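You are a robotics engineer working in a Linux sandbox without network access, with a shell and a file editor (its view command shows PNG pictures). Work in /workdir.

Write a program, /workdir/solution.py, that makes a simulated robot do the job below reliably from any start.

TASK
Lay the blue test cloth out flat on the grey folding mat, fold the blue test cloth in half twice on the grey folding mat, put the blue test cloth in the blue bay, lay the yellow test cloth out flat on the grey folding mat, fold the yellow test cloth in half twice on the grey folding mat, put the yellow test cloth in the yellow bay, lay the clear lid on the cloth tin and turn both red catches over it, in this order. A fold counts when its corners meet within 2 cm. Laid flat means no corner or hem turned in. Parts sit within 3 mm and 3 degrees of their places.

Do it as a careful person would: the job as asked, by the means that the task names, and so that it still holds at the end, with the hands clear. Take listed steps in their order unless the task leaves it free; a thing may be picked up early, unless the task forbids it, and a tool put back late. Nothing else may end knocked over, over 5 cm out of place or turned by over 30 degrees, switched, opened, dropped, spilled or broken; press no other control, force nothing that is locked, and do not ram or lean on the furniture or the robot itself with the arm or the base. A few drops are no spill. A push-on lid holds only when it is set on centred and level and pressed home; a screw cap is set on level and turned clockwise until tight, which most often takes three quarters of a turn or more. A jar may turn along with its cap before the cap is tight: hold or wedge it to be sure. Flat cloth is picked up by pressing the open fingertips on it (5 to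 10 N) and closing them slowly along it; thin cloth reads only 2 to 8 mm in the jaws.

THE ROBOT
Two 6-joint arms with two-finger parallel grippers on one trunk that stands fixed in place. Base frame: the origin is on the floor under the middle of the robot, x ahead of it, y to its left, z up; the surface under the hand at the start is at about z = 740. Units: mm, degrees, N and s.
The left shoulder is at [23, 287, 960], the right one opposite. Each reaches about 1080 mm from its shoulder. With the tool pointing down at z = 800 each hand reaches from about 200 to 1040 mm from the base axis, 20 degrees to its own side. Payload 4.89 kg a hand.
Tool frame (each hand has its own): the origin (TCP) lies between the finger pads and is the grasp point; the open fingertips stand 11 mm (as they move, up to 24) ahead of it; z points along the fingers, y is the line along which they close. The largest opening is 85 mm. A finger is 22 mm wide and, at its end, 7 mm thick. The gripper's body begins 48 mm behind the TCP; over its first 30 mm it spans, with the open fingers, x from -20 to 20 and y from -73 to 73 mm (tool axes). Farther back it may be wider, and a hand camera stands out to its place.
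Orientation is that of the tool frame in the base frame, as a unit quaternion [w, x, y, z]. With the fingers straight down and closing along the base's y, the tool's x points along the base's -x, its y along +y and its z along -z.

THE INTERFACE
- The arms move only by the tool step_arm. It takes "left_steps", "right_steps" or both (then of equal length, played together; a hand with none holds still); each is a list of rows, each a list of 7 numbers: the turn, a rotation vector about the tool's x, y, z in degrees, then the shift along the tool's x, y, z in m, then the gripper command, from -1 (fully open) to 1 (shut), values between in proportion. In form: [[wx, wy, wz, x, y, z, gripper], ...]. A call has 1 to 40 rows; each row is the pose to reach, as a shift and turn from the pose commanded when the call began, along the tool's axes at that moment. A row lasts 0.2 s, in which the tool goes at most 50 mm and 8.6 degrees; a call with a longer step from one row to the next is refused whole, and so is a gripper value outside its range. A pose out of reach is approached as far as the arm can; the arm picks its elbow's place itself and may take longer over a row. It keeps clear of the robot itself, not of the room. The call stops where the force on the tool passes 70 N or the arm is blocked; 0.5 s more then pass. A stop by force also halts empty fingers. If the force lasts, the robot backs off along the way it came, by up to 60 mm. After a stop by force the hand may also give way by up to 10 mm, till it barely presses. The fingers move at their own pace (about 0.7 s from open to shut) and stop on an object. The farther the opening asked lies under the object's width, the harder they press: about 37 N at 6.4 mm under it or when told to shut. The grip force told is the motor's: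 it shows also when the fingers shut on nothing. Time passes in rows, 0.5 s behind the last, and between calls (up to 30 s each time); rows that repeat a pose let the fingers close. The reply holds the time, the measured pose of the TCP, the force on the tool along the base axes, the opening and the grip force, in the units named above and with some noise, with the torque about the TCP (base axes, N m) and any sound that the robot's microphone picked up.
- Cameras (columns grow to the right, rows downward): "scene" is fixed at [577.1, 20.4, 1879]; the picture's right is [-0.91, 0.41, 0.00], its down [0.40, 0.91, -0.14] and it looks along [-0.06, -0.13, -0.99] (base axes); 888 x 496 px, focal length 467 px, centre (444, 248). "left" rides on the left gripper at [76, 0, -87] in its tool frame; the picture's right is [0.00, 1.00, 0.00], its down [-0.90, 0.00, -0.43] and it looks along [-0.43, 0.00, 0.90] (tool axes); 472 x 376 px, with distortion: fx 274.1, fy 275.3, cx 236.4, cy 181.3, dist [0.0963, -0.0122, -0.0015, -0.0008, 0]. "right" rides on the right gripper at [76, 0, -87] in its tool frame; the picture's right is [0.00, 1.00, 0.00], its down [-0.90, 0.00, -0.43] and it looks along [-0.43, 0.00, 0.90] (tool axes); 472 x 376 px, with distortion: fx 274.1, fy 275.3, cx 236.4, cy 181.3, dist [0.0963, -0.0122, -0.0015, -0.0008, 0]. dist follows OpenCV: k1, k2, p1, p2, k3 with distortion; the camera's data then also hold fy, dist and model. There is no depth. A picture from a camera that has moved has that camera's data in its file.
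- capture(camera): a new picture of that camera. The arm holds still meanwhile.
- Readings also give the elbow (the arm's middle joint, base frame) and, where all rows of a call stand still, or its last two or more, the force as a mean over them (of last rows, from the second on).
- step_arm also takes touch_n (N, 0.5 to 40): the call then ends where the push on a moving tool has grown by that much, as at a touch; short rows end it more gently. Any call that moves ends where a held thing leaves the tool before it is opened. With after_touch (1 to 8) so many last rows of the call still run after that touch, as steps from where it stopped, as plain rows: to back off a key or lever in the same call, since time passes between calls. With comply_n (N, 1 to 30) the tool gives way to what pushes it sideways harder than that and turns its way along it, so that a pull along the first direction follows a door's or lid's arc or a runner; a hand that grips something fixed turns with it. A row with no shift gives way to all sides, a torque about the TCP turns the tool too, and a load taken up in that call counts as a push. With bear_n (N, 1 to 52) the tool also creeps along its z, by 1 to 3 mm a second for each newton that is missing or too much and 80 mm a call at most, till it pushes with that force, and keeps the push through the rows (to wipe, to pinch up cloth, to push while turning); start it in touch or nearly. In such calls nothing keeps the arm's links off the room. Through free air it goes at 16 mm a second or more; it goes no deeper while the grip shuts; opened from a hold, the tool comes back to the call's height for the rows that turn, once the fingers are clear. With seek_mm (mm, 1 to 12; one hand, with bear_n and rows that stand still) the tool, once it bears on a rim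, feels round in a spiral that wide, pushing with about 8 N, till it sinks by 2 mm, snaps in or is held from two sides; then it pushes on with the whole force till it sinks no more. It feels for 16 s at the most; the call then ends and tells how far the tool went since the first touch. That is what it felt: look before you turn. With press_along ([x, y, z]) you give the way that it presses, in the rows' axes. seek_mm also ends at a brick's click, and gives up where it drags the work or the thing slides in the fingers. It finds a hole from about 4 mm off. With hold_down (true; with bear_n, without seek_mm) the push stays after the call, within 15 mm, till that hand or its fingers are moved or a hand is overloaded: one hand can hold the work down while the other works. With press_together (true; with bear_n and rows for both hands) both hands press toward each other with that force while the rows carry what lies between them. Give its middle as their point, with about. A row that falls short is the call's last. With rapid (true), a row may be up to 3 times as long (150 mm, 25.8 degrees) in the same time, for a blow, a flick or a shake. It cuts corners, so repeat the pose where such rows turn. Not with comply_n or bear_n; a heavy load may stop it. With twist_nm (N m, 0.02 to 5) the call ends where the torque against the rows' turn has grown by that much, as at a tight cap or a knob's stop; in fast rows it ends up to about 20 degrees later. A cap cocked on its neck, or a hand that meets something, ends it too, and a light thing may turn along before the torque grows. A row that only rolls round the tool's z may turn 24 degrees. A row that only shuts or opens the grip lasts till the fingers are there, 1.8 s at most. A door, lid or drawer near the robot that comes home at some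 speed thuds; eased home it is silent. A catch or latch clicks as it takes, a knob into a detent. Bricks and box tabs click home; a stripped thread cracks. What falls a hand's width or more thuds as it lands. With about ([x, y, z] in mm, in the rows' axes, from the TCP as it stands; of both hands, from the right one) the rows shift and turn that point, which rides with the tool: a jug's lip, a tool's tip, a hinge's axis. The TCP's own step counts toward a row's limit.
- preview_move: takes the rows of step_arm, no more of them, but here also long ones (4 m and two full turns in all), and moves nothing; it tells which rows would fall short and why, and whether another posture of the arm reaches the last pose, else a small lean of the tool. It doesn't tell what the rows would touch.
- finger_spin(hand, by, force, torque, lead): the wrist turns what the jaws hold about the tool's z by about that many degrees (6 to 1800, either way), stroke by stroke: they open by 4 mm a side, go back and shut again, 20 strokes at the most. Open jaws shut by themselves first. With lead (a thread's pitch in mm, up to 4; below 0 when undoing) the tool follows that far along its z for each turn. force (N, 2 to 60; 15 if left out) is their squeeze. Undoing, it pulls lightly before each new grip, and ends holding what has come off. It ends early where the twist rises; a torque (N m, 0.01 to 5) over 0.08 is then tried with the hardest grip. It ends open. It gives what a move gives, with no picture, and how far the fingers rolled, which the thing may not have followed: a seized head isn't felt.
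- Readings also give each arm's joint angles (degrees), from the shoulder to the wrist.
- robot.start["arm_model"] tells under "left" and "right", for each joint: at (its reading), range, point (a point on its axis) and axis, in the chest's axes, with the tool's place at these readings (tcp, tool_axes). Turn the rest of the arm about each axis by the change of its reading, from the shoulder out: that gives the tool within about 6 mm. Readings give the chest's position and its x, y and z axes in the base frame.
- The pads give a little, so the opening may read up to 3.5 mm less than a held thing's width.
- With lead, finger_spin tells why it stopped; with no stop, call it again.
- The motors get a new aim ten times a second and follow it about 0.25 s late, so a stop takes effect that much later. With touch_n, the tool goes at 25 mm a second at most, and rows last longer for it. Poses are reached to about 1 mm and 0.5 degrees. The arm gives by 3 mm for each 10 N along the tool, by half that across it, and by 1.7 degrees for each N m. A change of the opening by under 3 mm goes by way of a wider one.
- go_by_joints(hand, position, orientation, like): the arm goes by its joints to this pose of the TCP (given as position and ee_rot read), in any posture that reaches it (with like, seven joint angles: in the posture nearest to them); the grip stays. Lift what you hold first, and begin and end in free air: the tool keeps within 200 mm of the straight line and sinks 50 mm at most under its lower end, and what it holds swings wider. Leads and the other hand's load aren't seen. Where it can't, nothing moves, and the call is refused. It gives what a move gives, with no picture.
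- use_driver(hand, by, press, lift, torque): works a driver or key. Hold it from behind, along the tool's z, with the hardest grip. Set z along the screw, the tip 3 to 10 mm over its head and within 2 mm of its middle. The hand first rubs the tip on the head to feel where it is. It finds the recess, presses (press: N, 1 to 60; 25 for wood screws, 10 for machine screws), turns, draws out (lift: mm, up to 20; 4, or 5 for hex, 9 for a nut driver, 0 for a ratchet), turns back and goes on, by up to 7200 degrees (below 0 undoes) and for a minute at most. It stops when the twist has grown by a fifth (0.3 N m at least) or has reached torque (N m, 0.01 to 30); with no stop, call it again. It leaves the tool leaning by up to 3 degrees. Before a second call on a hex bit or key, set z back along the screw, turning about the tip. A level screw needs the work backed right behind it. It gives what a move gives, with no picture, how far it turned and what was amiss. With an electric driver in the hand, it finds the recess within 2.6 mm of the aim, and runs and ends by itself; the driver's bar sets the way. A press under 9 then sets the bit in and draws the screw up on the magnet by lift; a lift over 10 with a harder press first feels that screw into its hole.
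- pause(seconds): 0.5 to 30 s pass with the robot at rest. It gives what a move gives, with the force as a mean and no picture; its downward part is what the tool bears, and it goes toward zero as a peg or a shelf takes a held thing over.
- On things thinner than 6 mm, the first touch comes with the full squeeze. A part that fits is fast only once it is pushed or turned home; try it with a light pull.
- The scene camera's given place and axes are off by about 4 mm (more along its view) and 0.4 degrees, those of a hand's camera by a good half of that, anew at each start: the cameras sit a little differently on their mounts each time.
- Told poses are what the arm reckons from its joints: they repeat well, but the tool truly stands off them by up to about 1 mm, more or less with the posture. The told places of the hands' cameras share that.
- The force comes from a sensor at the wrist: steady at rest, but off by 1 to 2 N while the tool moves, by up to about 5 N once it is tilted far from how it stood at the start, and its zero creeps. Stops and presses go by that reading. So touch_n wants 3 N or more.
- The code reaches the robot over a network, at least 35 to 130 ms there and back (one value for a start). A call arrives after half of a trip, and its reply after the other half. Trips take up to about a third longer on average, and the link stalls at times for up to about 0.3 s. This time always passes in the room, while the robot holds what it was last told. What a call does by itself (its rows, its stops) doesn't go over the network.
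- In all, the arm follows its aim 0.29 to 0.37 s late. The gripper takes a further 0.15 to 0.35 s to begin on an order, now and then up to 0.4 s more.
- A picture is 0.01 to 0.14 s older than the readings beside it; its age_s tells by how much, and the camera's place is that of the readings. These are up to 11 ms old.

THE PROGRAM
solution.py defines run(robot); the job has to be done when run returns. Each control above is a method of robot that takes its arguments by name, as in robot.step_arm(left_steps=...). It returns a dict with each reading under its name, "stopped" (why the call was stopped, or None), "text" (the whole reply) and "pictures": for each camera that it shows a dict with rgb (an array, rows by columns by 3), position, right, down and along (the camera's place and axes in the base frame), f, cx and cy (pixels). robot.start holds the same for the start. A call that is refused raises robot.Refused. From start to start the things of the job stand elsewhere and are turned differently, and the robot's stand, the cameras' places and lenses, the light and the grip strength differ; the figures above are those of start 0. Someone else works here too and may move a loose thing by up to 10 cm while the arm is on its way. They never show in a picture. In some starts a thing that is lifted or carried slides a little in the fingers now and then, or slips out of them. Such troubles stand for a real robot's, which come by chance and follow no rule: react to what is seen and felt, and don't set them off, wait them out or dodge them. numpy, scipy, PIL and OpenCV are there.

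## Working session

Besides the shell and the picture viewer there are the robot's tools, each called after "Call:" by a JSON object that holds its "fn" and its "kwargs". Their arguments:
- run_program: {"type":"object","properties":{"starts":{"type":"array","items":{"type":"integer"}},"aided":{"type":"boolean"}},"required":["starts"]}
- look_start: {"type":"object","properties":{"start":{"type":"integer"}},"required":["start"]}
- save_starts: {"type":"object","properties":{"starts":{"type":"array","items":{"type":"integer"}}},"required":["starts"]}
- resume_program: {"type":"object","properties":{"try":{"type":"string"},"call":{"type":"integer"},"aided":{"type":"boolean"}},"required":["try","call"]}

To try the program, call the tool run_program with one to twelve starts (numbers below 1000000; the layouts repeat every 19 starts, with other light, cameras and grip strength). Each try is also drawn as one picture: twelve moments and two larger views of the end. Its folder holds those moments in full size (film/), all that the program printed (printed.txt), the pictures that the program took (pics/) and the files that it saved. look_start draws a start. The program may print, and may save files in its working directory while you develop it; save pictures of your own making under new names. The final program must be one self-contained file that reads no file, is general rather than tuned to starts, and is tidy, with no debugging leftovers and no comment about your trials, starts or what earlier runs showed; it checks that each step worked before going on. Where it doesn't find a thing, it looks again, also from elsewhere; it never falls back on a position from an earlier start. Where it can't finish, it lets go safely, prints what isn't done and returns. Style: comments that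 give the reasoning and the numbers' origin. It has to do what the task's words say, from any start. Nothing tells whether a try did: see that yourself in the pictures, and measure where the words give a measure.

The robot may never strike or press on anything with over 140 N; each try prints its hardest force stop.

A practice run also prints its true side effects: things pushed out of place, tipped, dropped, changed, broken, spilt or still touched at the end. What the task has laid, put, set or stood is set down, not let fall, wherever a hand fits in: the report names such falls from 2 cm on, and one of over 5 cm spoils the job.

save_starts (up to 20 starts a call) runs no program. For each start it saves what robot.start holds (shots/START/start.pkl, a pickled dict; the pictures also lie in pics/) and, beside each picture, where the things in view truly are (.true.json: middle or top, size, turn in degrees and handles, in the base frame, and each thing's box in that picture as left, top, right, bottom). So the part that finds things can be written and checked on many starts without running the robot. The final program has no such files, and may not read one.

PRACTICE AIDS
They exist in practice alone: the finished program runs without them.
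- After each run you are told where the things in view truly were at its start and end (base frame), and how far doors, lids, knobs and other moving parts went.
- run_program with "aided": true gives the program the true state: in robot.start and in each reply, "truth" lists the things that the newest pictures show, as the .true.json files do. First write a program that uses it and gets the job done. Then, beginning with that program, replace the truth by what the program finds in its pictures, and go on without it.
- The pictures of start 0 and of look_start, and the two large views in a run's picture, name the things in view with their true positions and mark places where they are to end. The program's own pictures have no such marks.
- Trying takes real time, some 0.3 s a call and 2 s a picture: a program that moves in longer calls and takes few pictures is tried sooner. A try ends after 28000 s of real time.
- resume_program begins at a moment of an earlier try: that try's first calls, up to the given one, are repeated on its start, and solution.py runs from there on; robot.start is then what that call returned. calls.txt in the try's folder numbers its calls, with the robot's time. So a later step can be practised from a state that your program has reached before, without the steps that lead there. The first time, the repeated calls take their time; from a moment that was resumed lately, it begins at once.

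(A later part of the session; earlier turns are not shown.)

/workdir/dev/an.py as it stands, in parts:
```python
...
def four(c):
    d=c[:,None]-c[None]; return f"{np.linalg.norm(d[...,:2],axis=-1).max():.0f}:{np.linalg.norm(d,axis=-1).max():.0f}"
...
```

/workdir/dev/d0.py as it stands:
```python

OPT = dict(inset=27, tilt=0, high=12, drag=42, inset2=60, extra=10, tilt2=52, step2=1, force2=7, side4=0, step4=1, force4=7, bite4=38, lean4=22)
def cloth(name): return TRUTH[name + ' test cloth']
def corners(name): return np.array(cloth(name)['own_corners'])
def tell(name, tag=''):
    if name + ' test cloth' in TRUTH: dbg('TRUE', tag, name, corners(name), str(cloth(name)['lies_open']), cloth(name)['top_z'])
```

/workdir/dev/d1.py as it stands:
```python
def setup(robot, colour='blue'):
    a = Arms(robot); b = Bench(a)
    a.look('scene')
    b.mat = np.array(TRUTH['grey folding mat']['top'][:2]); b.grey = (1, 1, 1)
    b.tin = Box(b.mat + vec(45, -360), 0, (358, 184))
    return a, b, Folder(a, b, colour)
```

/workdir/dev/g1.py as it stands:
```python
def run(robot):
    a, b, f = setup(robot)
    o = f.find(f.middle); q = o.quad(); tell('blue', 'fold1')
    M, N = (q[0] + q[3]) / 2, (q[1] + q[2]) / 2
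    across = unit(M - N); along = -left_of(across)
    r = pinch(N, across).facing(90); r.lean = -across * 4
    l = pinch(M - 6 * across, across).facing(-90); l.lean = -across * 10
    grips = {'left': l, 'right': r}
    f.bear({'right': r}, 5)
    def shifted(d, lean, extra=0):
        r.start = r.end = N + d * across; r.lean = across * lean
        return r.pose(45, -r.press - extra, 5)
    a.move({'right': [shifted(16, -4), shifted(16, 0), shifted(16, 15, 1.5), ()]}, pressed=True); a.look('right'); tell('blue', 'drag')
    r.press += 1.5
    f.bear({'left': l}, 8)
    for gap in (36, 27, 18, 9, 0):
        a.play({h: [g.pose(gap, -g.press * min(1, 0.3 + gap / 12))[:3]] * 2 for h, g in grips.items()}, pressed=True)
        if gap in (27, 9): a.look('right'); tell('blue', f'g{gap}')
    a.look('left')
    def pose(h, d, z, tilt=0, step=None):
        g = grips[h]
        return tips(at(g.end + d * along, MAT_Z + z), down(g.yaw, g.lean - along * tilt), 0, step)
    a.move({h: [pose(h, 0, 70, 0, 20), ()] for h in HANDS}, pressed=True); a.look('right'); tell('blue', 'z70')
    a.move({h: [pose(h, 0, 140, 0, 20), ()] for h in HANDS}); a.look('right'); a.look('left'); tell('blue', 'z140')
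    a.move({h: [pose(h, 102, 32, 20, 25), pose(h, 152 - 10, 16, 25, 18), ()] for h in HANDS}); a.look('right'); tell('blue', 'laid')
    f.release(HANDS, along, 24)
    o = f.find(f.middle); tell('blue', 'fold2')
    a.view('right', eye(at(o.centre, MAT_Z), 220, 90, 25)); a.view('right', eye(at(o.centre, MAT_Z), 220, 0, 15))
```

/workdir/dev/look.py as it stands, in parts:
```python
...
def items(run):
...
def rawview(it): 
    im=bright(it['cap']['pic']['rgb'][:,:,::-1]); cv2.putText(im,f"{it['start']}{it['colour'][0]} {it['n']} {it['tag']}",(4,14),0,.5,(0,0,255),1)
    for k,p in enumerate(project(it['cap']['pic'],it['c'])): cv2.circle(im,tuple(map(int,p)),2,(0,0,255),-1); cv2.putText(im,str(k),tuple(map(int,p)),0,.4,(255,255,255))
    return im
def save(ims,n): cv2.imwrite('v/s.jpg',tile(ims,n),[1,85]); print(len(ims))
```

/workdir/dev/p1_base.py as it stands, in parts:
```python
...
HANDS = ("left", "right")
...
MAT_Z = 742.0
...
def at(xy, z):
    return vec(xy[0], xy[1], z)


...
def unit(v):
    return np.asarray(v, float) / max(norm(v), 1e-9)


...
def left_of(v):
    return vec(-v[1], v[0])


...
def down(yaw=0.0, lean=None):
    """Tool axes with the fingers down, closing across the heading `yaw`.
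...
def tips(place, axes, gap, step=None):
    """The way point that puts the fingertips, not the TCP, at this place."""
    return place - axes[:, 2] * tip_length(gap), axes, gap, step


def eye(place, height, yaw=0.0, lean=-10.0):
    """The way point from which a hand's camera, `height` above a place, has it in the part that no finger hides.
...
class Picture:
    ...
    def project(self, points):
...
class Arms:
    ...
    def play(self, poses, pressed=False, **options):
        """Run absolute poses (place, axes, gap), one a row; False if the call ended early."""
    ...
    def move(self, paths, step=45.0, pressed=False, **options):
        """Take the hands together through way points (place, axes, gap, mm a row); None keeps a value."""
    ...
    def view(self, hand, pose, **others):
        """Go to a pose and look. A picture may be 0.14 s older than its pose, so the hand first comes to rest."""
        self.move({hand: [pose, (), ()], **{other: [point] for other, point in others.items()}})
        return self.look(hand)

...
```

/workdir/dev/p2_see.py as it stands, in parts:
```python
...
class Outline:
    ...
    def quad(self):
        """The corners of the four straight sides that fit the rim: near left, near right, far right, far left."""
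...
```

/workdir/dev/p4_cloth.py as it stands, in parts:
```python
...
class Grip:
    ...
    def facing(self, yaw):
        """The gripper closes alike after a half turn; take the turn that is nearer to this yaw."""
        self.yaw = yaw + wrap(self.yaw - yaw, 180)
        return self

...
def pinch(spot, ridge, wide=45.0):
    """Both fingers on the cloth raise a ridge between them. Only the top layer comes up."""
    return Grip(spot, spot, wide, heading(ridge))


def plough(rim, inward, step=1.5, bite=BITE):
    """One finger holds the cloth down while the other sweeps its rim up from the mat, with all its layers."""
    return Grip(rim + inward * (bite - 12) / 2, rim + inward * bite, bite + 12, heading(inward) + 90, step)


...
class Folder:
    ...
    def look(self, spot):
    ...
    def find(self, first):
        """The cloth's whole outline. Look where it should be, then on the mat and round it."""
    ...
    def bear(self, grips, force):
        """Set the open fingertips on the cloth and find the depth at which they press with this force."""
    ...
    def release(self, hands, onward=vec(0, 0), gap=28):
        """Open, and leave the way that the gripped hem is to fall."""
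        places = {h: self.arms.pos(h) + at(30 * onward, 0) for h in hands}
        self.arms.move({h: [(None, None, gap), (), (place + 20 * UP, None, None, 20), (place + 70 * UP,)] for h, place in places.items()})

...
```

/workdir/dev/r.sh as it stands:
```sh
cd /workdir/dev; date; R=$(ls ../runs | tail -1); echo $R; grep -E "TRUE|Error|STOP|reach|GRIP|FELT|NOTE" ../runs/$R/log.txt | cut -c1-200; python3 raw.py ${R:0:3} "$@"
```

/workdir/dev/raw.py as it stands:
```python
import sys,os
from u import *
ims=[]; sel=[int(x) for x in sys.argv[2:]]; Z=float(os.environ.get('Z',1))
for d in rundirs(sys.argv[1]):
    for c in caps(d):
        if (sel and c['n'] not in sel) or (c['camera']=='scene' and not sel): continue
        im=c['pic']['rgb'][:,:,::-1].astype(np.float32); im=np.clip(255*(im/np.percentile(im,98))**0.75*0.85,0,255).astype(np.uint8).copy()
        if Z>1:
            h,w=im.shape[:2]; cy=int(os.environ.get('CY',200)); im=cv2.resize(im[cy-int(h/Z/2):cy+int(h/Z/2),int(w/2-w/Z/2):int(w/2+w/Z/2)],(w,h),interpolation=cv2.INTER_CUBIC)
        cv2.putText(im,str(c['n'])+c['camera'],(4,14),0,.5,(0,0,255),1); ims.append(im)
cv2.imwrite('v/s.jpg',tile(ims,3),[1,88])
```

View /workdir/dev/v/s.jpg

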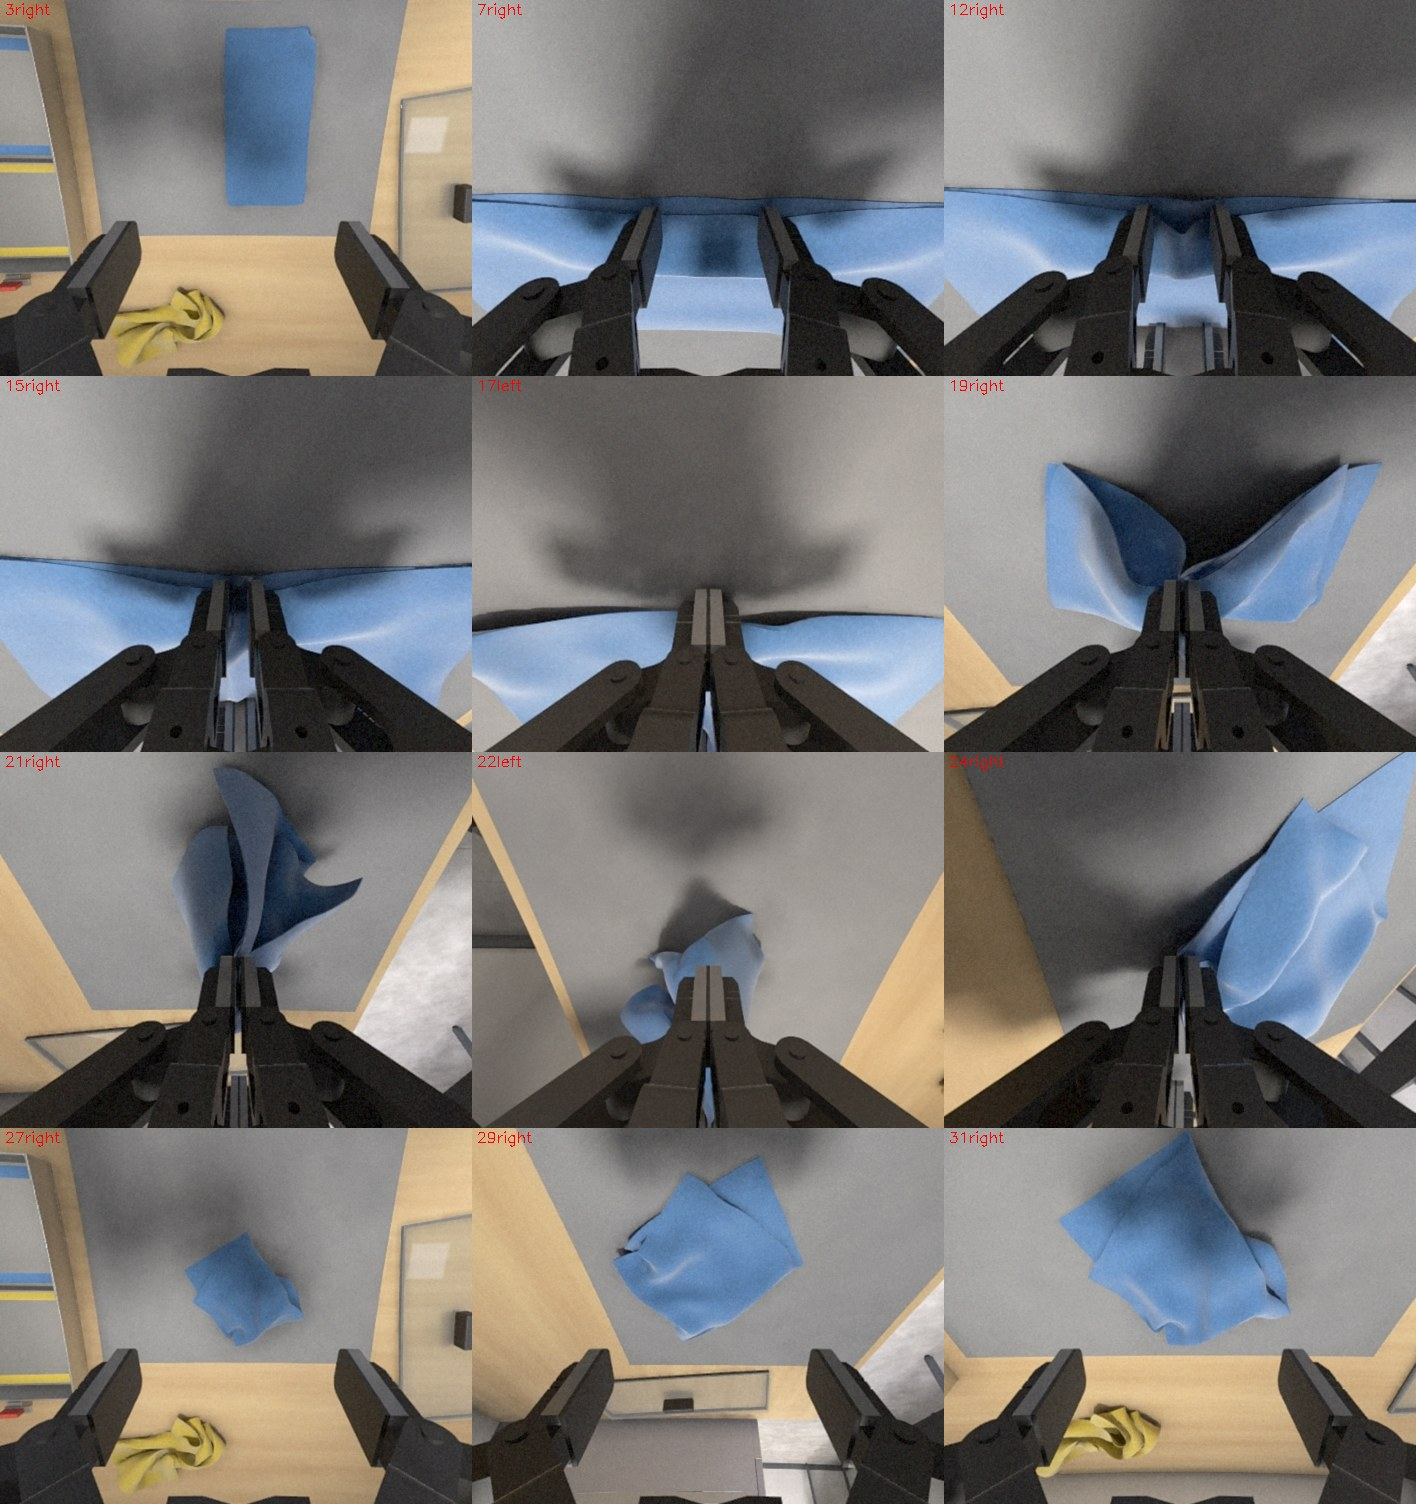

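```bash
cd /workdir/dev; sed -i 's/M - 6 \* across/M - 13 * across/; s/l.lean = -across \* 10/l.lean = -across * 7/; s/shifted(16, -4), shifted(16, 0), shifted(16, 15, 1.5)/shifted(14, -4), shifted(14, 0), shifted(14, 17, 1.5)/; s/if gap in (27, 9)/if gap in (9,)/' g1.py; ./mk.sh p1_base.py p2_see.py p3_bench.py p4_cloth.py d0.py d1.py g1.py
```

```text
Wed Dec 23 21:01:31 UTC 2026
```

Call:
{"fn": "resume_program", "kwargs": {"try": "041_start11", "call": 47, "aided": true}}

```text
start 11: the program ran to its end; ended at 145 s after 30 calls; force stops 0; side effects: none; picture: runs/047_start11/film.png
truly, at the start (base frame, mm): blue test cloth middle [909.0, 57.0, 754.0], its own corners [[813.0, 61.0, 741.0], [783.0, 14.0, 741.0], [958.0, -65.0, 764.0], [996.0, 132.0, 745.0]], 40% lying open; grey folding mat top [595.0, -82.0, 742.0], turned -90.0 degrees; blue bay top [550.0, -442.0, 744.0], turned -90.0 degrees; yellow test cloth middle [959.0, -198.0, 755.0], its own corners [[952.0, -151.0, 741.0], [881.0, -191.0, 759.0], [962.0, -324.0, 741.0], [1038.0, -199.0, 741.0]], 27% lying open; yellow bay top [730.0, -442.0, 744.0], turned -90.0 degrees; clear tin lid middle [708.0, 286.0, 757.0], turned 98.0 degrees; cloth tin middle [640.0, -442.0, 765.0], turned -90.0 degrees; front turn catch middle [448.0, -438.0, 800.0], turned to -0.0 degrees (shut 0.0, open 90.0); back turn catch middle [832.0, -438.0, 800.0], turned to 0.0 degrees (shut 0.0, open 90.0)
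truly, at the end (base frame, mm): blue test cloth middle [664.0, -26.0, 751.0], its own corners [[592.0, -79.0, 743.0], [603.0, -89.0, 747.0], [603.0, -83.0, 743.0], [595.0, -77.0, 743.0]], 25% lying open; grey folding mat top [595.0, -82.0, 742.0], turned -90.0 degrees; blue bay top [550.0, -442.0, 744.0], turned -90.0 degrees; yellow test cloth middle [959.0, -198.0, 755.0], its own corners [[952.0, -151.0, 741.0], [881.0, -191.0, 759.0], [962.0, -324.0, 741.0], [1038.0, -199.0, 741.0]], 27% lying open; yellow bay top [730.0, -442.0, 744.0], turned -90.0 degrees; clear tin lid middle [708.0, 286.0, 757.0], turned 98.0 degrees; cloth tin middle [640.0, -442.0, 765.0], turned -90.0 degrees
truly, parts that move: front turn catch turns from 0 (shut) to 90 (open) degrees: -0 at the start, -0 to -0 on the way, -0 at the end; back turn catch turns from 0 (shut) to 90 (open) degrees: 0 at the start, 0 to 0 on the way, 0 at the end
```

```bash
cd /workdir/dev; ./r.sh; grep step_arm ../runs/$(ls ../runs | tail -1)/log.txt | sed 's/T\[[^]]*\]//g' | cut -c1-170 | sed -n 4,15p
```

```text
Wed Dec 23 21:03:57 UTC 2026
047_start11
TRUE fold1 blue [[444.0, -95.0, 743.0], [447.0, -98.0, 743.0], [719.0, -97.0, 746.0], [718.0, -96.0, 743.0]] 0.53 758.0
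FELT 7.7
TRUE drag blue [[444.0, -95.0, 743.0], [451.0, -98.0, 743.0], [717.0, -97.0, 746.0], [718.0, -96.0, 743.0]] 0.52 759.0
FELT 2.9
TRUE g9 blue [[457.0, -100.0, 743.0], [473.0, -102.0, 744.0], [701.0, -95.0, 745.0], [706.0, -94.0, 743.0]] 0.47 768.0
TRUE z70 blue [[481.0, -91.0, 743.0], [497.0, -94.0, 744.0], [662.0, -92.0, 743.0], [677.0, -87.0, 743.0]] 0.35 834.0
TRUE z140 blue [[591.0, -73.0, 747.0], [579.0, -82.0, 766.0], [591.0, -84.0, 763.0], [592.0, -75.0, 744.0]] 0.1 903.0
TRUE laid blue [[594.0, -79.0, 744.0], [605.0, -88.0, 748.0], [603.0, -83.0, 744.0], [597.0, -77.0, 744.0]] 0.25 775.0
TRUE fold2 blue [[592.0, -79.0, 743.0], [603.0, -89.0, 747.0], [603.0, -83.0, 743.0], [595.0, -77.0, 743.0]] 0.25 774.0
[6 18s t=109.8] step_arm 8  r:[579.7, -91.7, 766.4] F[-0.1, -2.1, 5.5]  g45.5/0.3
[8 30s t=113.6] step_arm 15  l:[577.9, 28.2, 790.5] F[0.5, 0.1, 0.2]  g44.8/0.1
[9 35s t=115.3] step_arm 5  l:[577.9, 28.8, 765.4] F[0.4, 0.6, 3.1]  g45.1/0.4
[10 39s t=116.4] step_arm 2  l:[577.5, 28.8, 766.4] F[-1.8, 0.8, 7.2]  g35.9/3.0 r:[580.6, -91.8, 767.7] F[2.1, -1.7, 5.3]  g35.9/1.5
[11 46s t=117.9] step_arm 2  l:[578.3, 28.8, 767.0] F[0.5, 0.1, 5.4]  g26.6/2.4 r:[580.6, -92.1, 768.4] F[4.1, -0.2, 4.2]  g26.6/1.8
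[12 52s t=119.4] step_arm 2  l:[578.1, 29.0, 767.4] F[-1.1, -1.2, 6.5]  g17.0/1.8 r:[580.7, -91.7, 769.3] F[3.4, -1.7, 6.5]  g17.8/3.5
[13 59s t=120.9] step_arm 2  l:[578.7, 28.7, 767.5] F[0.2, 0.3, 6.3]  g7.0/2.3 r:[580.7, -91.9, 769.5] F[2.6, -0.3, 7.6]  g8.5/4.1
[15 69s t=122.7] step_arm 2  l:[577.9, 28.7, 767.4] F[2.1, -0.6, 2.1]  g1.5/23.6 r:[580.6, -91.7, 769.7] F[2.0, -1.4, 5.4]  g8.5/3.3
[17 79s t=125.1] step_arm 5  l:[577.4, 29.8, 836.6] F[0.8, 0.4, -0.6]  g1.5/23.7 r:[579.9, -92.5, 835.1] F[1.5, -1.4, -0.3]  g1.9/33.8
[19 87s t=126.9] step_arm 5  l:[577.9, 28.9, 906.0] F[0.8, 0.3, -0.7]  g1.5/23.9 r:[579.3, -92.4, 905.5] F[0.6, -1.3, -0.1]  g1.9/33.7
[22 103s t=130.1] step_arm 11  l:[729.1, 32.1, 779.4] F[1.0, 2.2, 0.4]  g1.5/23.2 r:[731.3, -89.3, 779.3] F[0.3, -1.1, 2.1]  g1.9/34.1
[24 110s t=132.5] step_arm 6  l:[759.5, 31.8, 848.5] F[1.2, 1.9, 0.0]  g23.7/0.0 r:[761.9, -89.3, 848.7] F[0.6, -0.7, 2.1]  g24.1/0.1
```

View /workdir/dev/v/s.jpg

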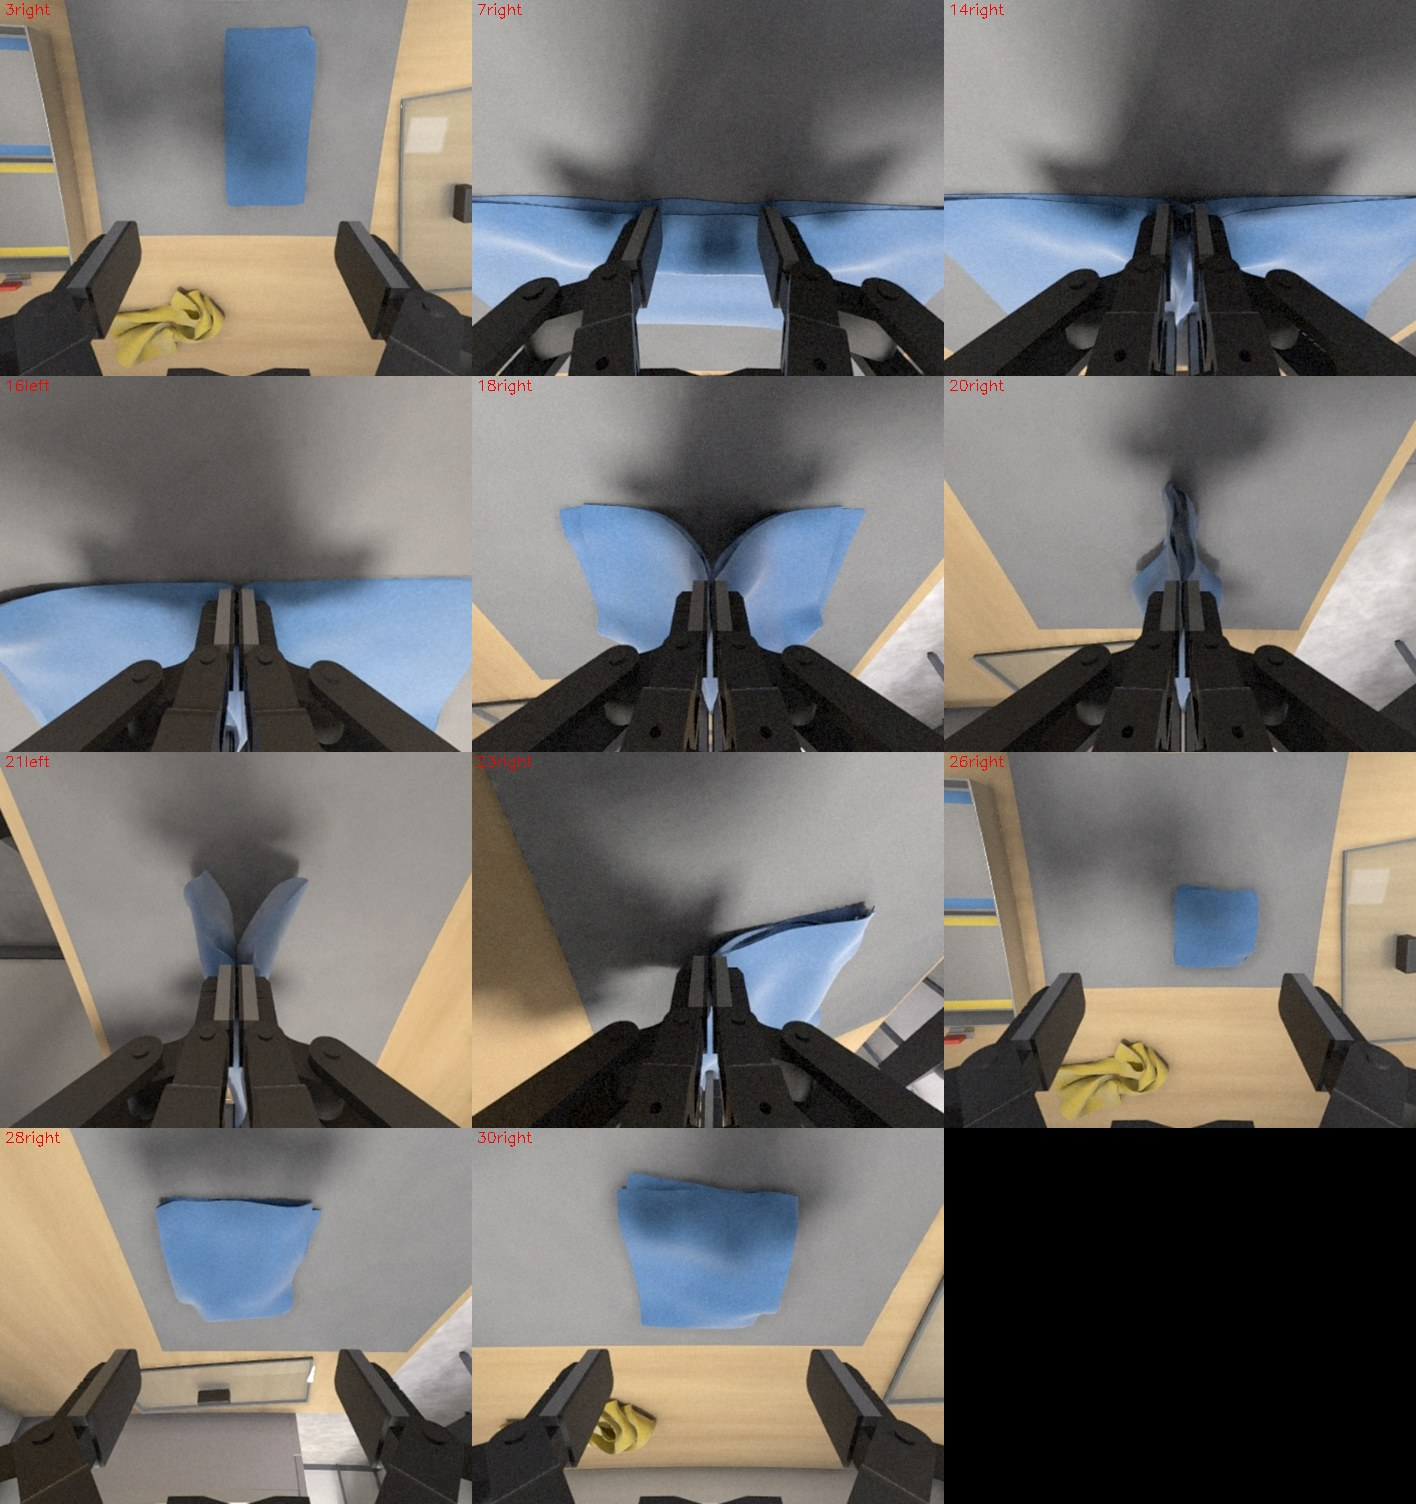

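```bash
cd /workdir/dev; cat > g1.py <<'EOF'
def run(robot):
    a, b, f = setup(robot)
    o = f.find(f.middle); q = o.quad(); tell('blue', 'fold1')
    M, N = (q[0] + q[3]) / 2, (q[1] + q[2]) / 2
    across = unit(M - N); along = -left_of(across)
    r = pinch(N, across).facing(90); r.lean = -across * 4
    l = pinch(M - 13 * across, across).facing(-90); l.lean = -across * 5
    grips = {'left': l, 'right': r}
    f.bear({'right': r}, 5)
    def shifted(d, lean, extra=0):
        r.start = r.end = N + d * across; r.lean = across * lean
        return r.pose(45, -r.press - extra, 5)
    a.move({'right': [shifted(16, -4), shifted(16, 0), shifted(15, 28, 1.5), ()]}, pressed=True); a.look('right'); tell('blue', 'drag')
    r.press += 1.5
    f.bear({'left': l}, 8)
    shares = [*np.linspace(1, 0, 10), 0, 0]
    a.play({h: [g.pose(45 * now, -g.press * min(1, 0.3 + now * 4))[:2] + (45 * then,) for now, then in zip(shares, shares[1:])] for h, g in grips.items()}, pressed=True)
    a.look('right'); tell('blue', 'shut')
    def pose(h, d, z, tilt=0, step=None):
        g = grips[h]
        return tips(at(g.end + d * along, MAT_Z + z), down(g.yaw, g.lean - along * tilt), 0, step)
    a.move({h: [pose(h, 0, 70, 0, 20), pose(h, 0, 140, 0, 20), ()] for h in HANDS}, pressed=True); a.look('right'); tell('blue', 'z140')
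    a.move({h: [pose(h, 92, 32, 10, 25), pose(h, 132, 14, 10, 18), ()] for h in HANDS}); tell('blue', 'laid')
    f.release(HANDS, 0 * along, 24)
    o = f.find(f.middle); tell('blue', 'fold2'); q = o.quad()
    rim, inward = q[2:].mean(0), left_of(unit(q[3] - q[2]))
    a.view('right', eye(at(rim, MAT_Z), 110, 90, 50))
    g = plough(rim, inward, 2.5, 26).facing(90)
    f.bear({'right': g}, 5); a.look('right')
    for gap in (26, 19, 11, 0):
        a.play({'right': [g.pose(gap, -g.press * min(1, 0.3 + gap / 12))[:3]] * 2}, pressed=True)
        a.look('right'); tell('blue', f'g{gap}')
    a.move({'right': [tips(at(g.end + 70 * inward, MAT_Z + 80), down(g.yaw), 0, 20), tips(at(g.end + 90 * inward, MAT_Z + 150), down(g.yaw), 0, 20), ()]}, pressed=True); a.look('right'); tell('blue', 'up')
    a.move({'right': [tips(at(g.end + 50 * inward, MAT_Z + 110), down(g.yaw), 0, 20), tips(at(g.end - 20 * inward, MAT_Z + 32), down(g.yaw, 20 * inward), 0, 25), tips(at(g.end - 50 * inward, MAT_Z + 14), down(g.yaw, 20 * inward), 0, 18)]})
    f.release(['right'], -0.3 * inward, 24)
    a.view('right', eye(at(o.centre - 50 * inward, MAT_Z), 220, 90, 25)); tell('blue', 'again')
EOF
./mk.sh p1_base.py p2_see.py p3_bench.py p4_cloth.py d0.py d1.py g1.py
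```

```text
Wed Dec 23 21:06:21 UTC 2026
```

Call:
{"fn": "resume_program", "kwargs": {"try": "041_start11", "call": 47, "aided": true}}

```text
start 11: the program ran to its end; ended at 163 s after 36 calls; force stops 0; side effects: none; picture: runs/048_start11/film.png
truly, at the start (base frame, mm): blue test cloth middle [909.0, 57.0, 754.0], its own corners [[813.0, 61.0, 741.0], [783.0, 14.0, 741.0], [958.0, -65.0, 764.0], [996.0, 132.0, 745.0]], 40% lying open; grey folding mat top [595.0, -82.0, 742.0], turned -90.0 degrees; blue bay top [550.0, -442.0, 744.0], turned -90.0 degrees; yellow test cloth middle [959.0, -198.0, 755.0], its own corners [[952.0, -151.0, 741.0], [881.0, -191.0, 759.0], [962.0, -324.0, 741.0], [1038.0, -199.0, 741.0]], 27% lying open; yellow bay top [730.0, -442.0, 744.0], turned -90.0 degrees; clear tin lid middle [708.0, 286.0, 757.0], turned 98.0 degrees; cloth tin middle [640.0, -442.0, 765.0], turned -90.0 degrees; front turn catch middle [448.0, -438.0, 800.0], turned to -0.0 degrees (shut 0.0, open 90.0); back turn catch middle [832.0, -438.0, 800.0], turned to 0.0 degrees (shut 0.0, open 90.0)
truly, at the end (base frame, mm): blue test cloth middle [692.0, -18.0, 754.0], its own corners [[598.0, -58.0, 743.0], [638.0, -86.0, 743.0], [690.0, -76.0, 743.0], [614.0, -61.0, 744.0]], 28% lying open; grey folding mat top [595.0, -82.0, 742.0], turned -90.0 degrees; yellow test cloth middle [959.0, -198.0, 755.0], its own corners [[952.0, -151.0, 741.0], [881.0, -191.0, 759.0], [962.0, -324.0, 741.0], [1038.0, -199.0, 741.0]], 27% lying open; yellow bay top [730.0, -442.0, 744.0], turned -90.0 degrees; clear tin lid middle [708.0, 286.0, 757.0], turned 98.0 degrees; back turn catch middle [832.0, -438.0, 800.0], turned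 to 0.0 degrees (shut 0.0, open 90.0); cloth tin middle [640.0, -442.0, 765.0], turned -90.0 degrees; front turn catch middle [448.0, -438.0, 800.0], turned to -0.0 degrees (shut 0.0, open 90.0)
truly, parts that move: front turn catch turns from 0 (shut) to 90 (open) degrees: -0 at the start, -0 to -0 on the way, -0 at the end; back turn catch turns from 0 (shut) to 90 (open) degrees: 0 at the start, 0 to 0 on the way, 0 at the end
```

```bash
cd /workdir/dev; ./r.sh; grep step_arm ../runs/$(ls ../runs | tail -1)/log.txt | sed 's/T\[[^]]*\]//g' | cut -c1-170 | sed -n 4,25p
```

```text
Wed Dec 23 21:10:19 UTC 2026
048_start11
TRUE fold1 blue [[444.0, -95.0, 743.0], [447.0, -98.0, 743.0], [719.0, -97.0, 746.0], [718.0, -96.0, 743.0]] 0.53 758.0
FELT 6.8
TRUE drag blue [[444.0, -95.0, 743.0], [451.0, -98.0, 743.0], [716.0, -97.0, 746.0], [718.0, -96.0, 743.0]] 0.52 759.0
FELT 4.6
TRUE shut blue [[460.0, -99.0, 743.0], [466.0, -93.0, 744.0], [701.0, -92.0, 746.0], [704.0, -93.0, 743.0]] 0.46 770.0
TRUE z140 blue [[584.0, -81.0, 756.0], [577.0, -70.0, 760.0], [595.0, -71.0, 760.0], [583.0, -83.0, 755.0]] 0.12 903.0
TRUE laid blue [[594.0, -88.0, 743.0], [590.0, -81.0, 743.0], [609.0, -73.0, 743.0], [596.0, -86.0, 743.0]] 0.23 777.0
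TRUE fold2 blue [[593.0, -89.0, 743.0], [589.0, -82.0, 743.0], [609.0, -73.0, 743.0], [596.0, -86.0, 743.0]] 0.24 781.0
FELT 4.3
TRUE g26 blue [[592.0, -89.0, 743.0], [588.0, -82.0, 743.0], [609.0, -73.0, 743.0], [595.0, -86.0, 743.0]] 0.23 779.0
TRUE g19 blue [[591.0, -89.0, 743.0], [589.0, -82.0, 743.0], [609.0, -73.0, 743.0], [595.0, -86.0, 743.0]] 0.22 780.0
TRUE g11 blue [[591.0, -90.0, 743.0], [588.0, -82.0, 743.0], [609.0, -73.0, 743.0], [595.0, -86.0, 743.0]] 0.22 780.0
TRUE g0 blue [[587.0, -89.0, 743.0], [585.0, -82.0, 743.0], [609.0, -73.0, 743.0], [593.0, -86.0, 743.0]] 0.22 783.0
TRUE up blue [[605.0, -66.0, 743.0], [609.0, -85.0, 776.0], [621.0, -84.0, 782.0], [606.0, -66.0, 743.0]] 0.11 915.0
TRUE again blue [[598.0, -58.0, 743.0], [638.0, -86.0, 743.0], [690.0, -76.0, 743.0], [614.0, -61.0, 744.0]] 0.28 781.0
[6 18s t=110.2] step_arm 10  r:[580.1, -94.3, 767.2] F[0.4, -0.9, 8.2]  g45.5/0.9
[8 29s t=114.0] step_arm 15  l:[578.2, 27.5, 790.4] F[0.4, 0.2, 0.3]  g44.8/0.1
[9 34s t=115.7] step_arm 5  l:[577.3, 28.7, 765.0] F[-1.0, 0.3, 4.9]  g45.1/1.3
[10 67s t=124.7] step_arm 11  l:[577.4, 28.2, 767.3] F[1.0, 0.4, 3.1]  g1.5/33.6 r:[580.7, -95.7, 769.8] F[3.3, -2.2, 5.8]  g4.4/7.6
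[12 80s t=127.3] step_arm 9  l:[576.5, 28.6, 905.7] F[0.5, -0.2, -0.5]  g1.5/34.0 r:[579.0, -95.2, 903.0] F[1.3, -1.0, -0.1]  g3.7/6.4
[14 99s t=130.1] step_arm 10  l:[714.6, 29.8, 780.0] F[0.4, 0.1, 0.5]  g1.5/33.7 r:[715.8, -92.8, 777.7] F[0.9, -0.8, 1.4]  g3.7/6.5
[15 108s t=132.2] step_arm 5  l:[713.6, 30.1, 849.8] F[0.7, 1.0, -0.7]  g23.7/0.1 r:[715.4, -93.0, 848.3] F[1.9, -1.4, 0.6]  g23.7/0.1
[16 112s t=136.3] step_arm 17  l:[474.9, 257.1, 1020.6] F[0.3, 0.3, -0.3]  g23.7/0.2 r:[606.6, -79.0, 1102.9] F[0.3, 0.0, 0.3]  g85.1/0.1
[18 117s t=141.0] step_arm 19  r:[725.5, -160.9, 854.6] F[2.7, -2.1, 0.9]  g85.1/0.1
[20 121s t=143.8] step_arm 10  r:[720.3, -27.8, 791.3] F[0.0, 0.1, -0.3]  g38.1/0.2
[21 128s t=145.5] step_arm 5  r:[721.1, -29.1, 766.7] F[-1.1, -0.7, 4.0]  g38.1/0.0
[23 136s t=147.3] step_arm 2  r:[716.1, -28.9, 767.5] F[0.7, -0.5, 2.9]  g26.3/0.2
[25 146s t=149.1] step_arm 2  r:[712.9, -29.3, 767.9] F[1.0, -1.0, 1.8]  g16.3/0.3
[27 154s t=151.1] step_arm 2  r:[709.3, -29.5, 768.0] F[1.2, -0.6, 2.4]  g13.3/11.8
[29 162s t=152.9] step_arm 2  r:[703.6, -30.1, 768.0] F[2.4, -0.3, 3.2]  g9.6/33.8
[31 177s t=155.9] step_arm 11  r:[611.4, -37.4, 917.1] F[0.9, 0.4, -1.0]  g9.2/34.1
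[33 195s t=158.7] step_arm 10  r:[758.1, -25.3, 778.6] F[-0.2, 0.7, 1.4]  g8.9/33.2
[34 204s t=161.0] step_arm 6  r:[767.4, -24.6, 848.5] F[-0.3, 0.0, 1.5]  g24.1/0.1
[35 206s t=163.1] step_arm 7  r:[707.7, -107.8, 915.6] F[1.5, -2.1, -0.2]  g84.7/0.1
```

View /workdir/dev/v/s.jpg

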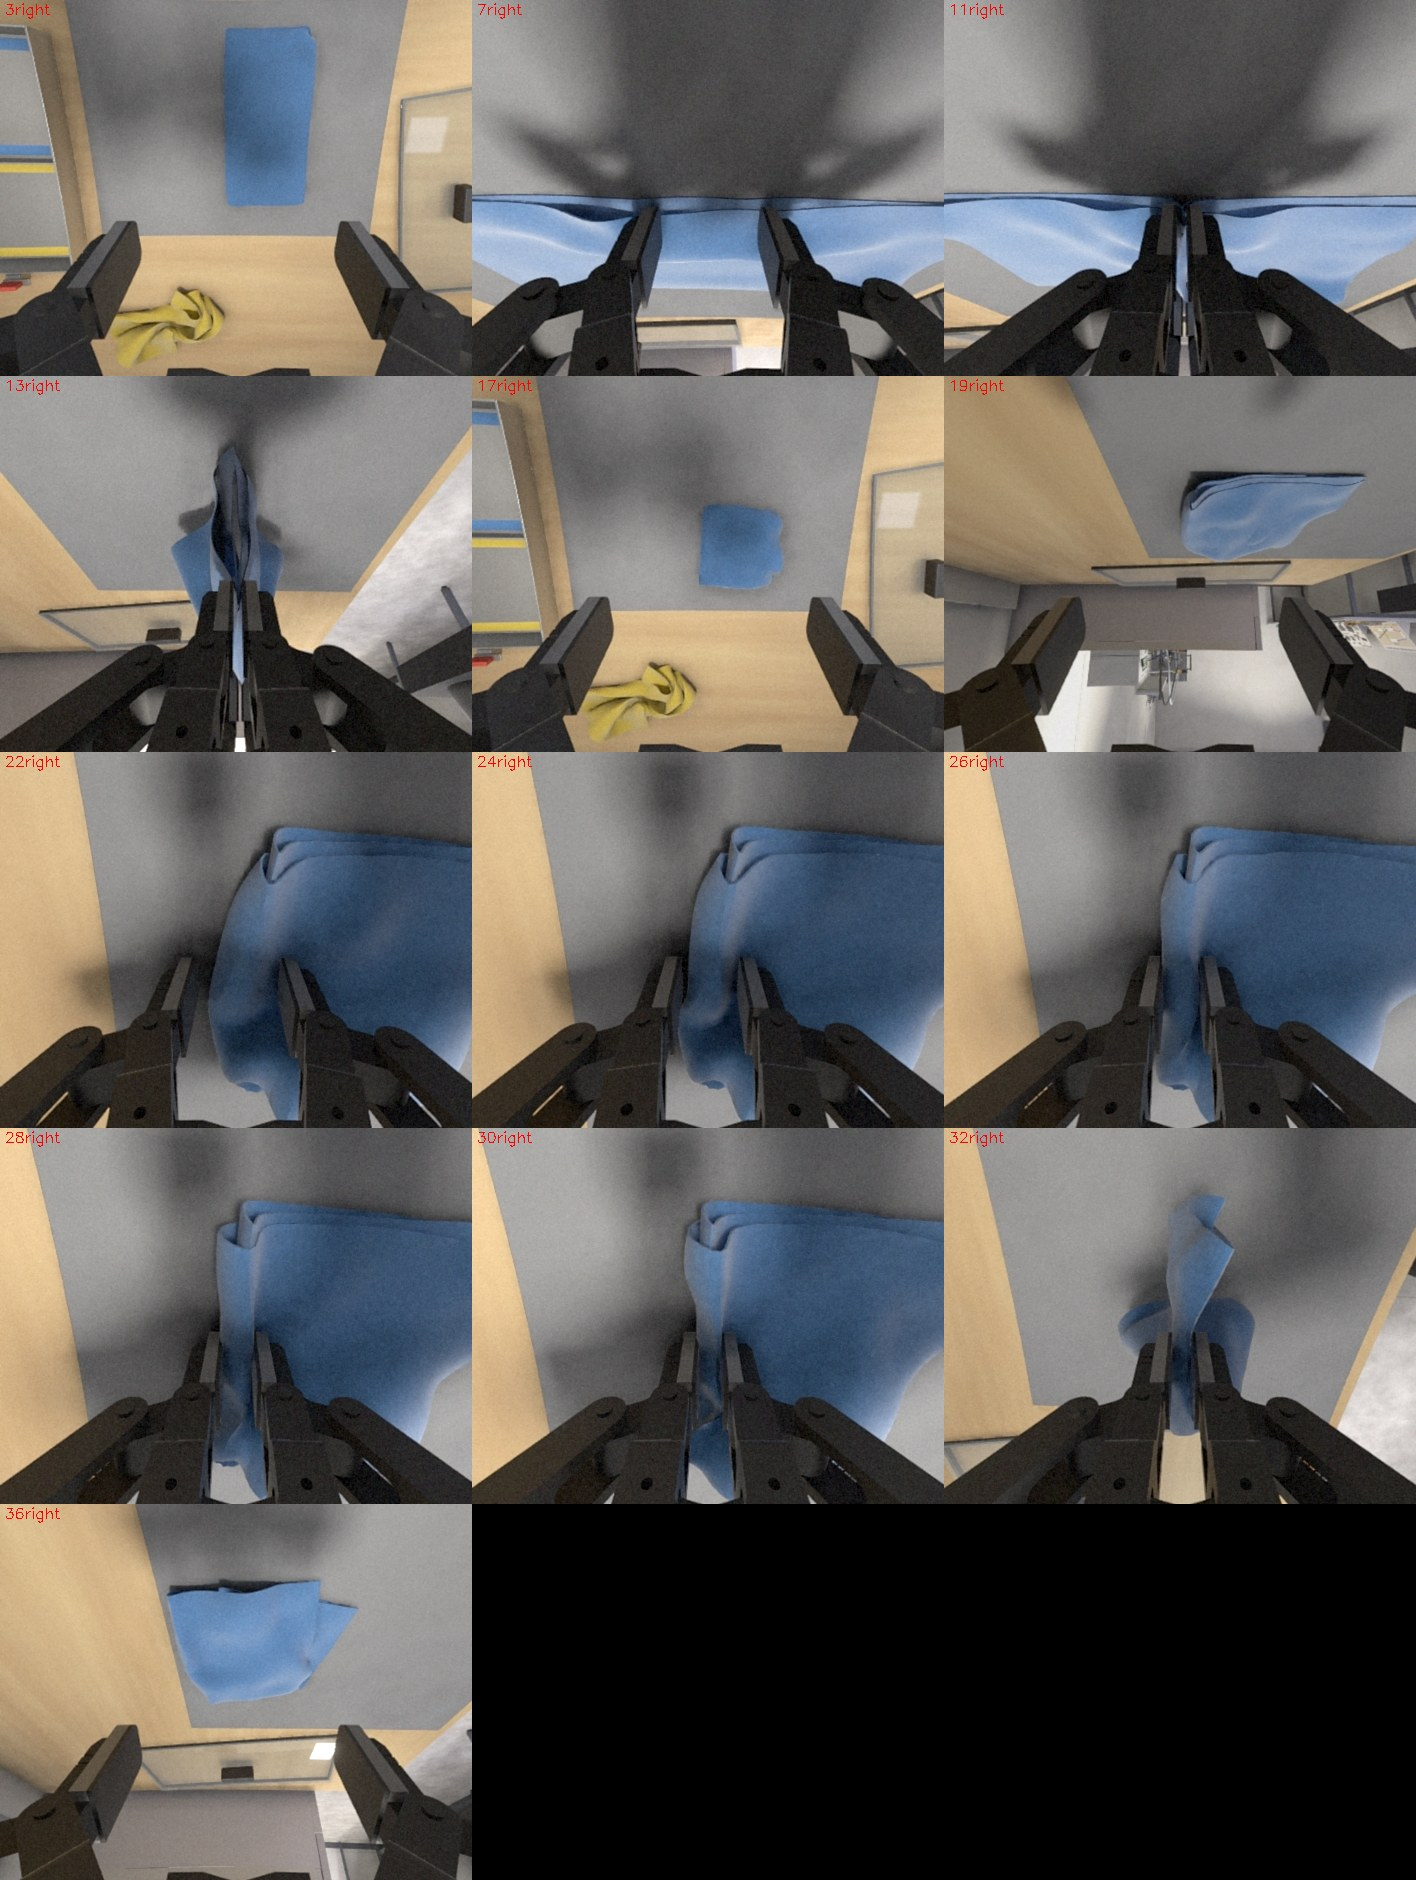

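```bash
cd /workdir/dev; cat t18.py; python3 t18.py 041; cat > t19.py <<'EOF'
from look import *
from an import four
ims=[]
for it in items('041'):
    if it['tag']=='bay' and int(four(it['c']).split(':')[0])<60:
        c=project(it['cap']['pic'],it['c']).mean(0); im=rawview(it)
        t=it['cap']['truth'][it['colour']+' test cloth']; u,v=project(it['cap']['pic'],t['centre']).astype(int)
        u=np.clip(u,85,472-85); v=np.clip(v,85,376-85)
        im=cv2.resize(im[v-85:v+85,u-85:u+85],(460,460),interpolation=cv2.INTER_CUBIC); cv2.putText(im,it['start']+it['colour'][0]+' '+four(it['c']),(4,14),0,.5,(0,0,255),1); ims.append(im)
save(ims,3)
EOF
python3 t19.py
```

```text
from look import *
from an import four
ims=[]; cur={}
for i in items('041'):
    k=i['start']+i['colour'][0]
    if i['tag'].startswith(('it','smooth')): cur=dict(flat=i['c'])
    if i['tag']=='fold1': cur['f1']=i
    if i['tag']=='fold2': cur['f2']=i
    if i['tag']=='bay':
        f=cur['flat']; near=np.argsort(f[:,0])[:2]; far=np.argsort(f[:,0])[2:]
        Bn,Tn=near[np.argsort(-f[near,1])]; Bf,Tf=far[np.argsort(-f[far,1])]
        c=cur['f2']['c']
        if float(four(c).split(':')[0])>60: continue
        rel=lambda c:[(c[j]-np.r_[c[Bf,:2],742]).astype(int).tolist() for j in (Tf,Tn,Bn)]
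        b=i['c']; R=np.array([[0,-1,0],[1,0,0],[0,0,1]])
        print(k,'f2',rel(c),'bay',rel(b@R))
        ims+= [view(cur['f2'],half=100,s=.75,label=four(c)),view(i,half=100,s=.75,label=four(b))]
save(ims,6)
0y f2 [[-14, -3, 0], [8, -8, 25], [-4, -3, 12]] bay [[-14, -5, 3], [15, 23, 19], [-8, 13, 4]]
2b f2 [[-16, -9, 2], [19, -7, 10], [-4, -16, 10]] bay [[-9, 6, 58], [-196, 15, 4], [-196, 45, 13]]
2y f2 [[-8, -7, 3], [25, -10, 8], [1, -15, 11]] bay [[-31, -24, 5], [-1, -13, 12], [-19, -24, 8]]
7b f2 [[3, -14, 3], [-8, 4, 30], [-4, -1, 21]] bay [[-20, -8, 3], [-85, -10, 16], [-121, -2, 32]]
9b f2 [[-1, -9, 1], [7, -10, 2], [-2, -1, 4]] bay [[4, -2, 4], [5, 5, 8], [-31, -9, 3]]
9y f2 [[-26, -1, 13], [20, 10, 3], [-12, 6, 8]] bay [[-26, 1, 15], [9, 23, 15], [-26, 12, 8]]
10b f2 [[-4, -5, 4], [16, 22, 14], [-27, -9, 18]] bay [[-2, -1, 7], [13, 16, 12], [-33, -6, 17]]
10y f2 [[-13, -4, 1], [13, -2, 18], [-5, -3, 18]] bay [[-16, -1, 3], [-139, -31, 9], [-149, -17, 19]]
11y f2 [[-13, -16, 1], [21, -11, 1], [-9, -10, 2]] bay [[-12, -42, 15], [-198, -61, 4], [-189, -44, 33]]
12y f2 [[-12, -8, 2], [8, -5, 20], [-11, -1, 14]] bay [[-20, -2, 4], [-8, -6, 19], [-33, -3, 13]]
13b f2 [[-13, -12, 6], [0, 8, 21], [-3, 1, 25]] bay [[-22, -16, 8], [11, 10, 7], [-20, -1, 7]]
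13y f2 [[1, -15, 17], [15, 6, 27], [-1, 0, 24]] bay [[6, -3, 6], [6, 6, 7], [-16, -7, 13]]
14b f2 [[-10, -20, 5], [29, -7, 17], [-8, -6, 15]] bay [[-121, 33, 3], [-122, -12, 8], [-125, 20, 8]]
15b f2 [[-17, -11, 2], [-11, -5, 20], [-21, -6, 4]] bay [[-141, 54, 3], [-145, 30, 3], [-151, 62, 7]]
18y f2 [[-7, -7, 1], [28, 9, 14], [1, 25, 23]] bay [[-13, -2, 3], [19, 16, 17], [-9, 22, 15]]
30
9
```

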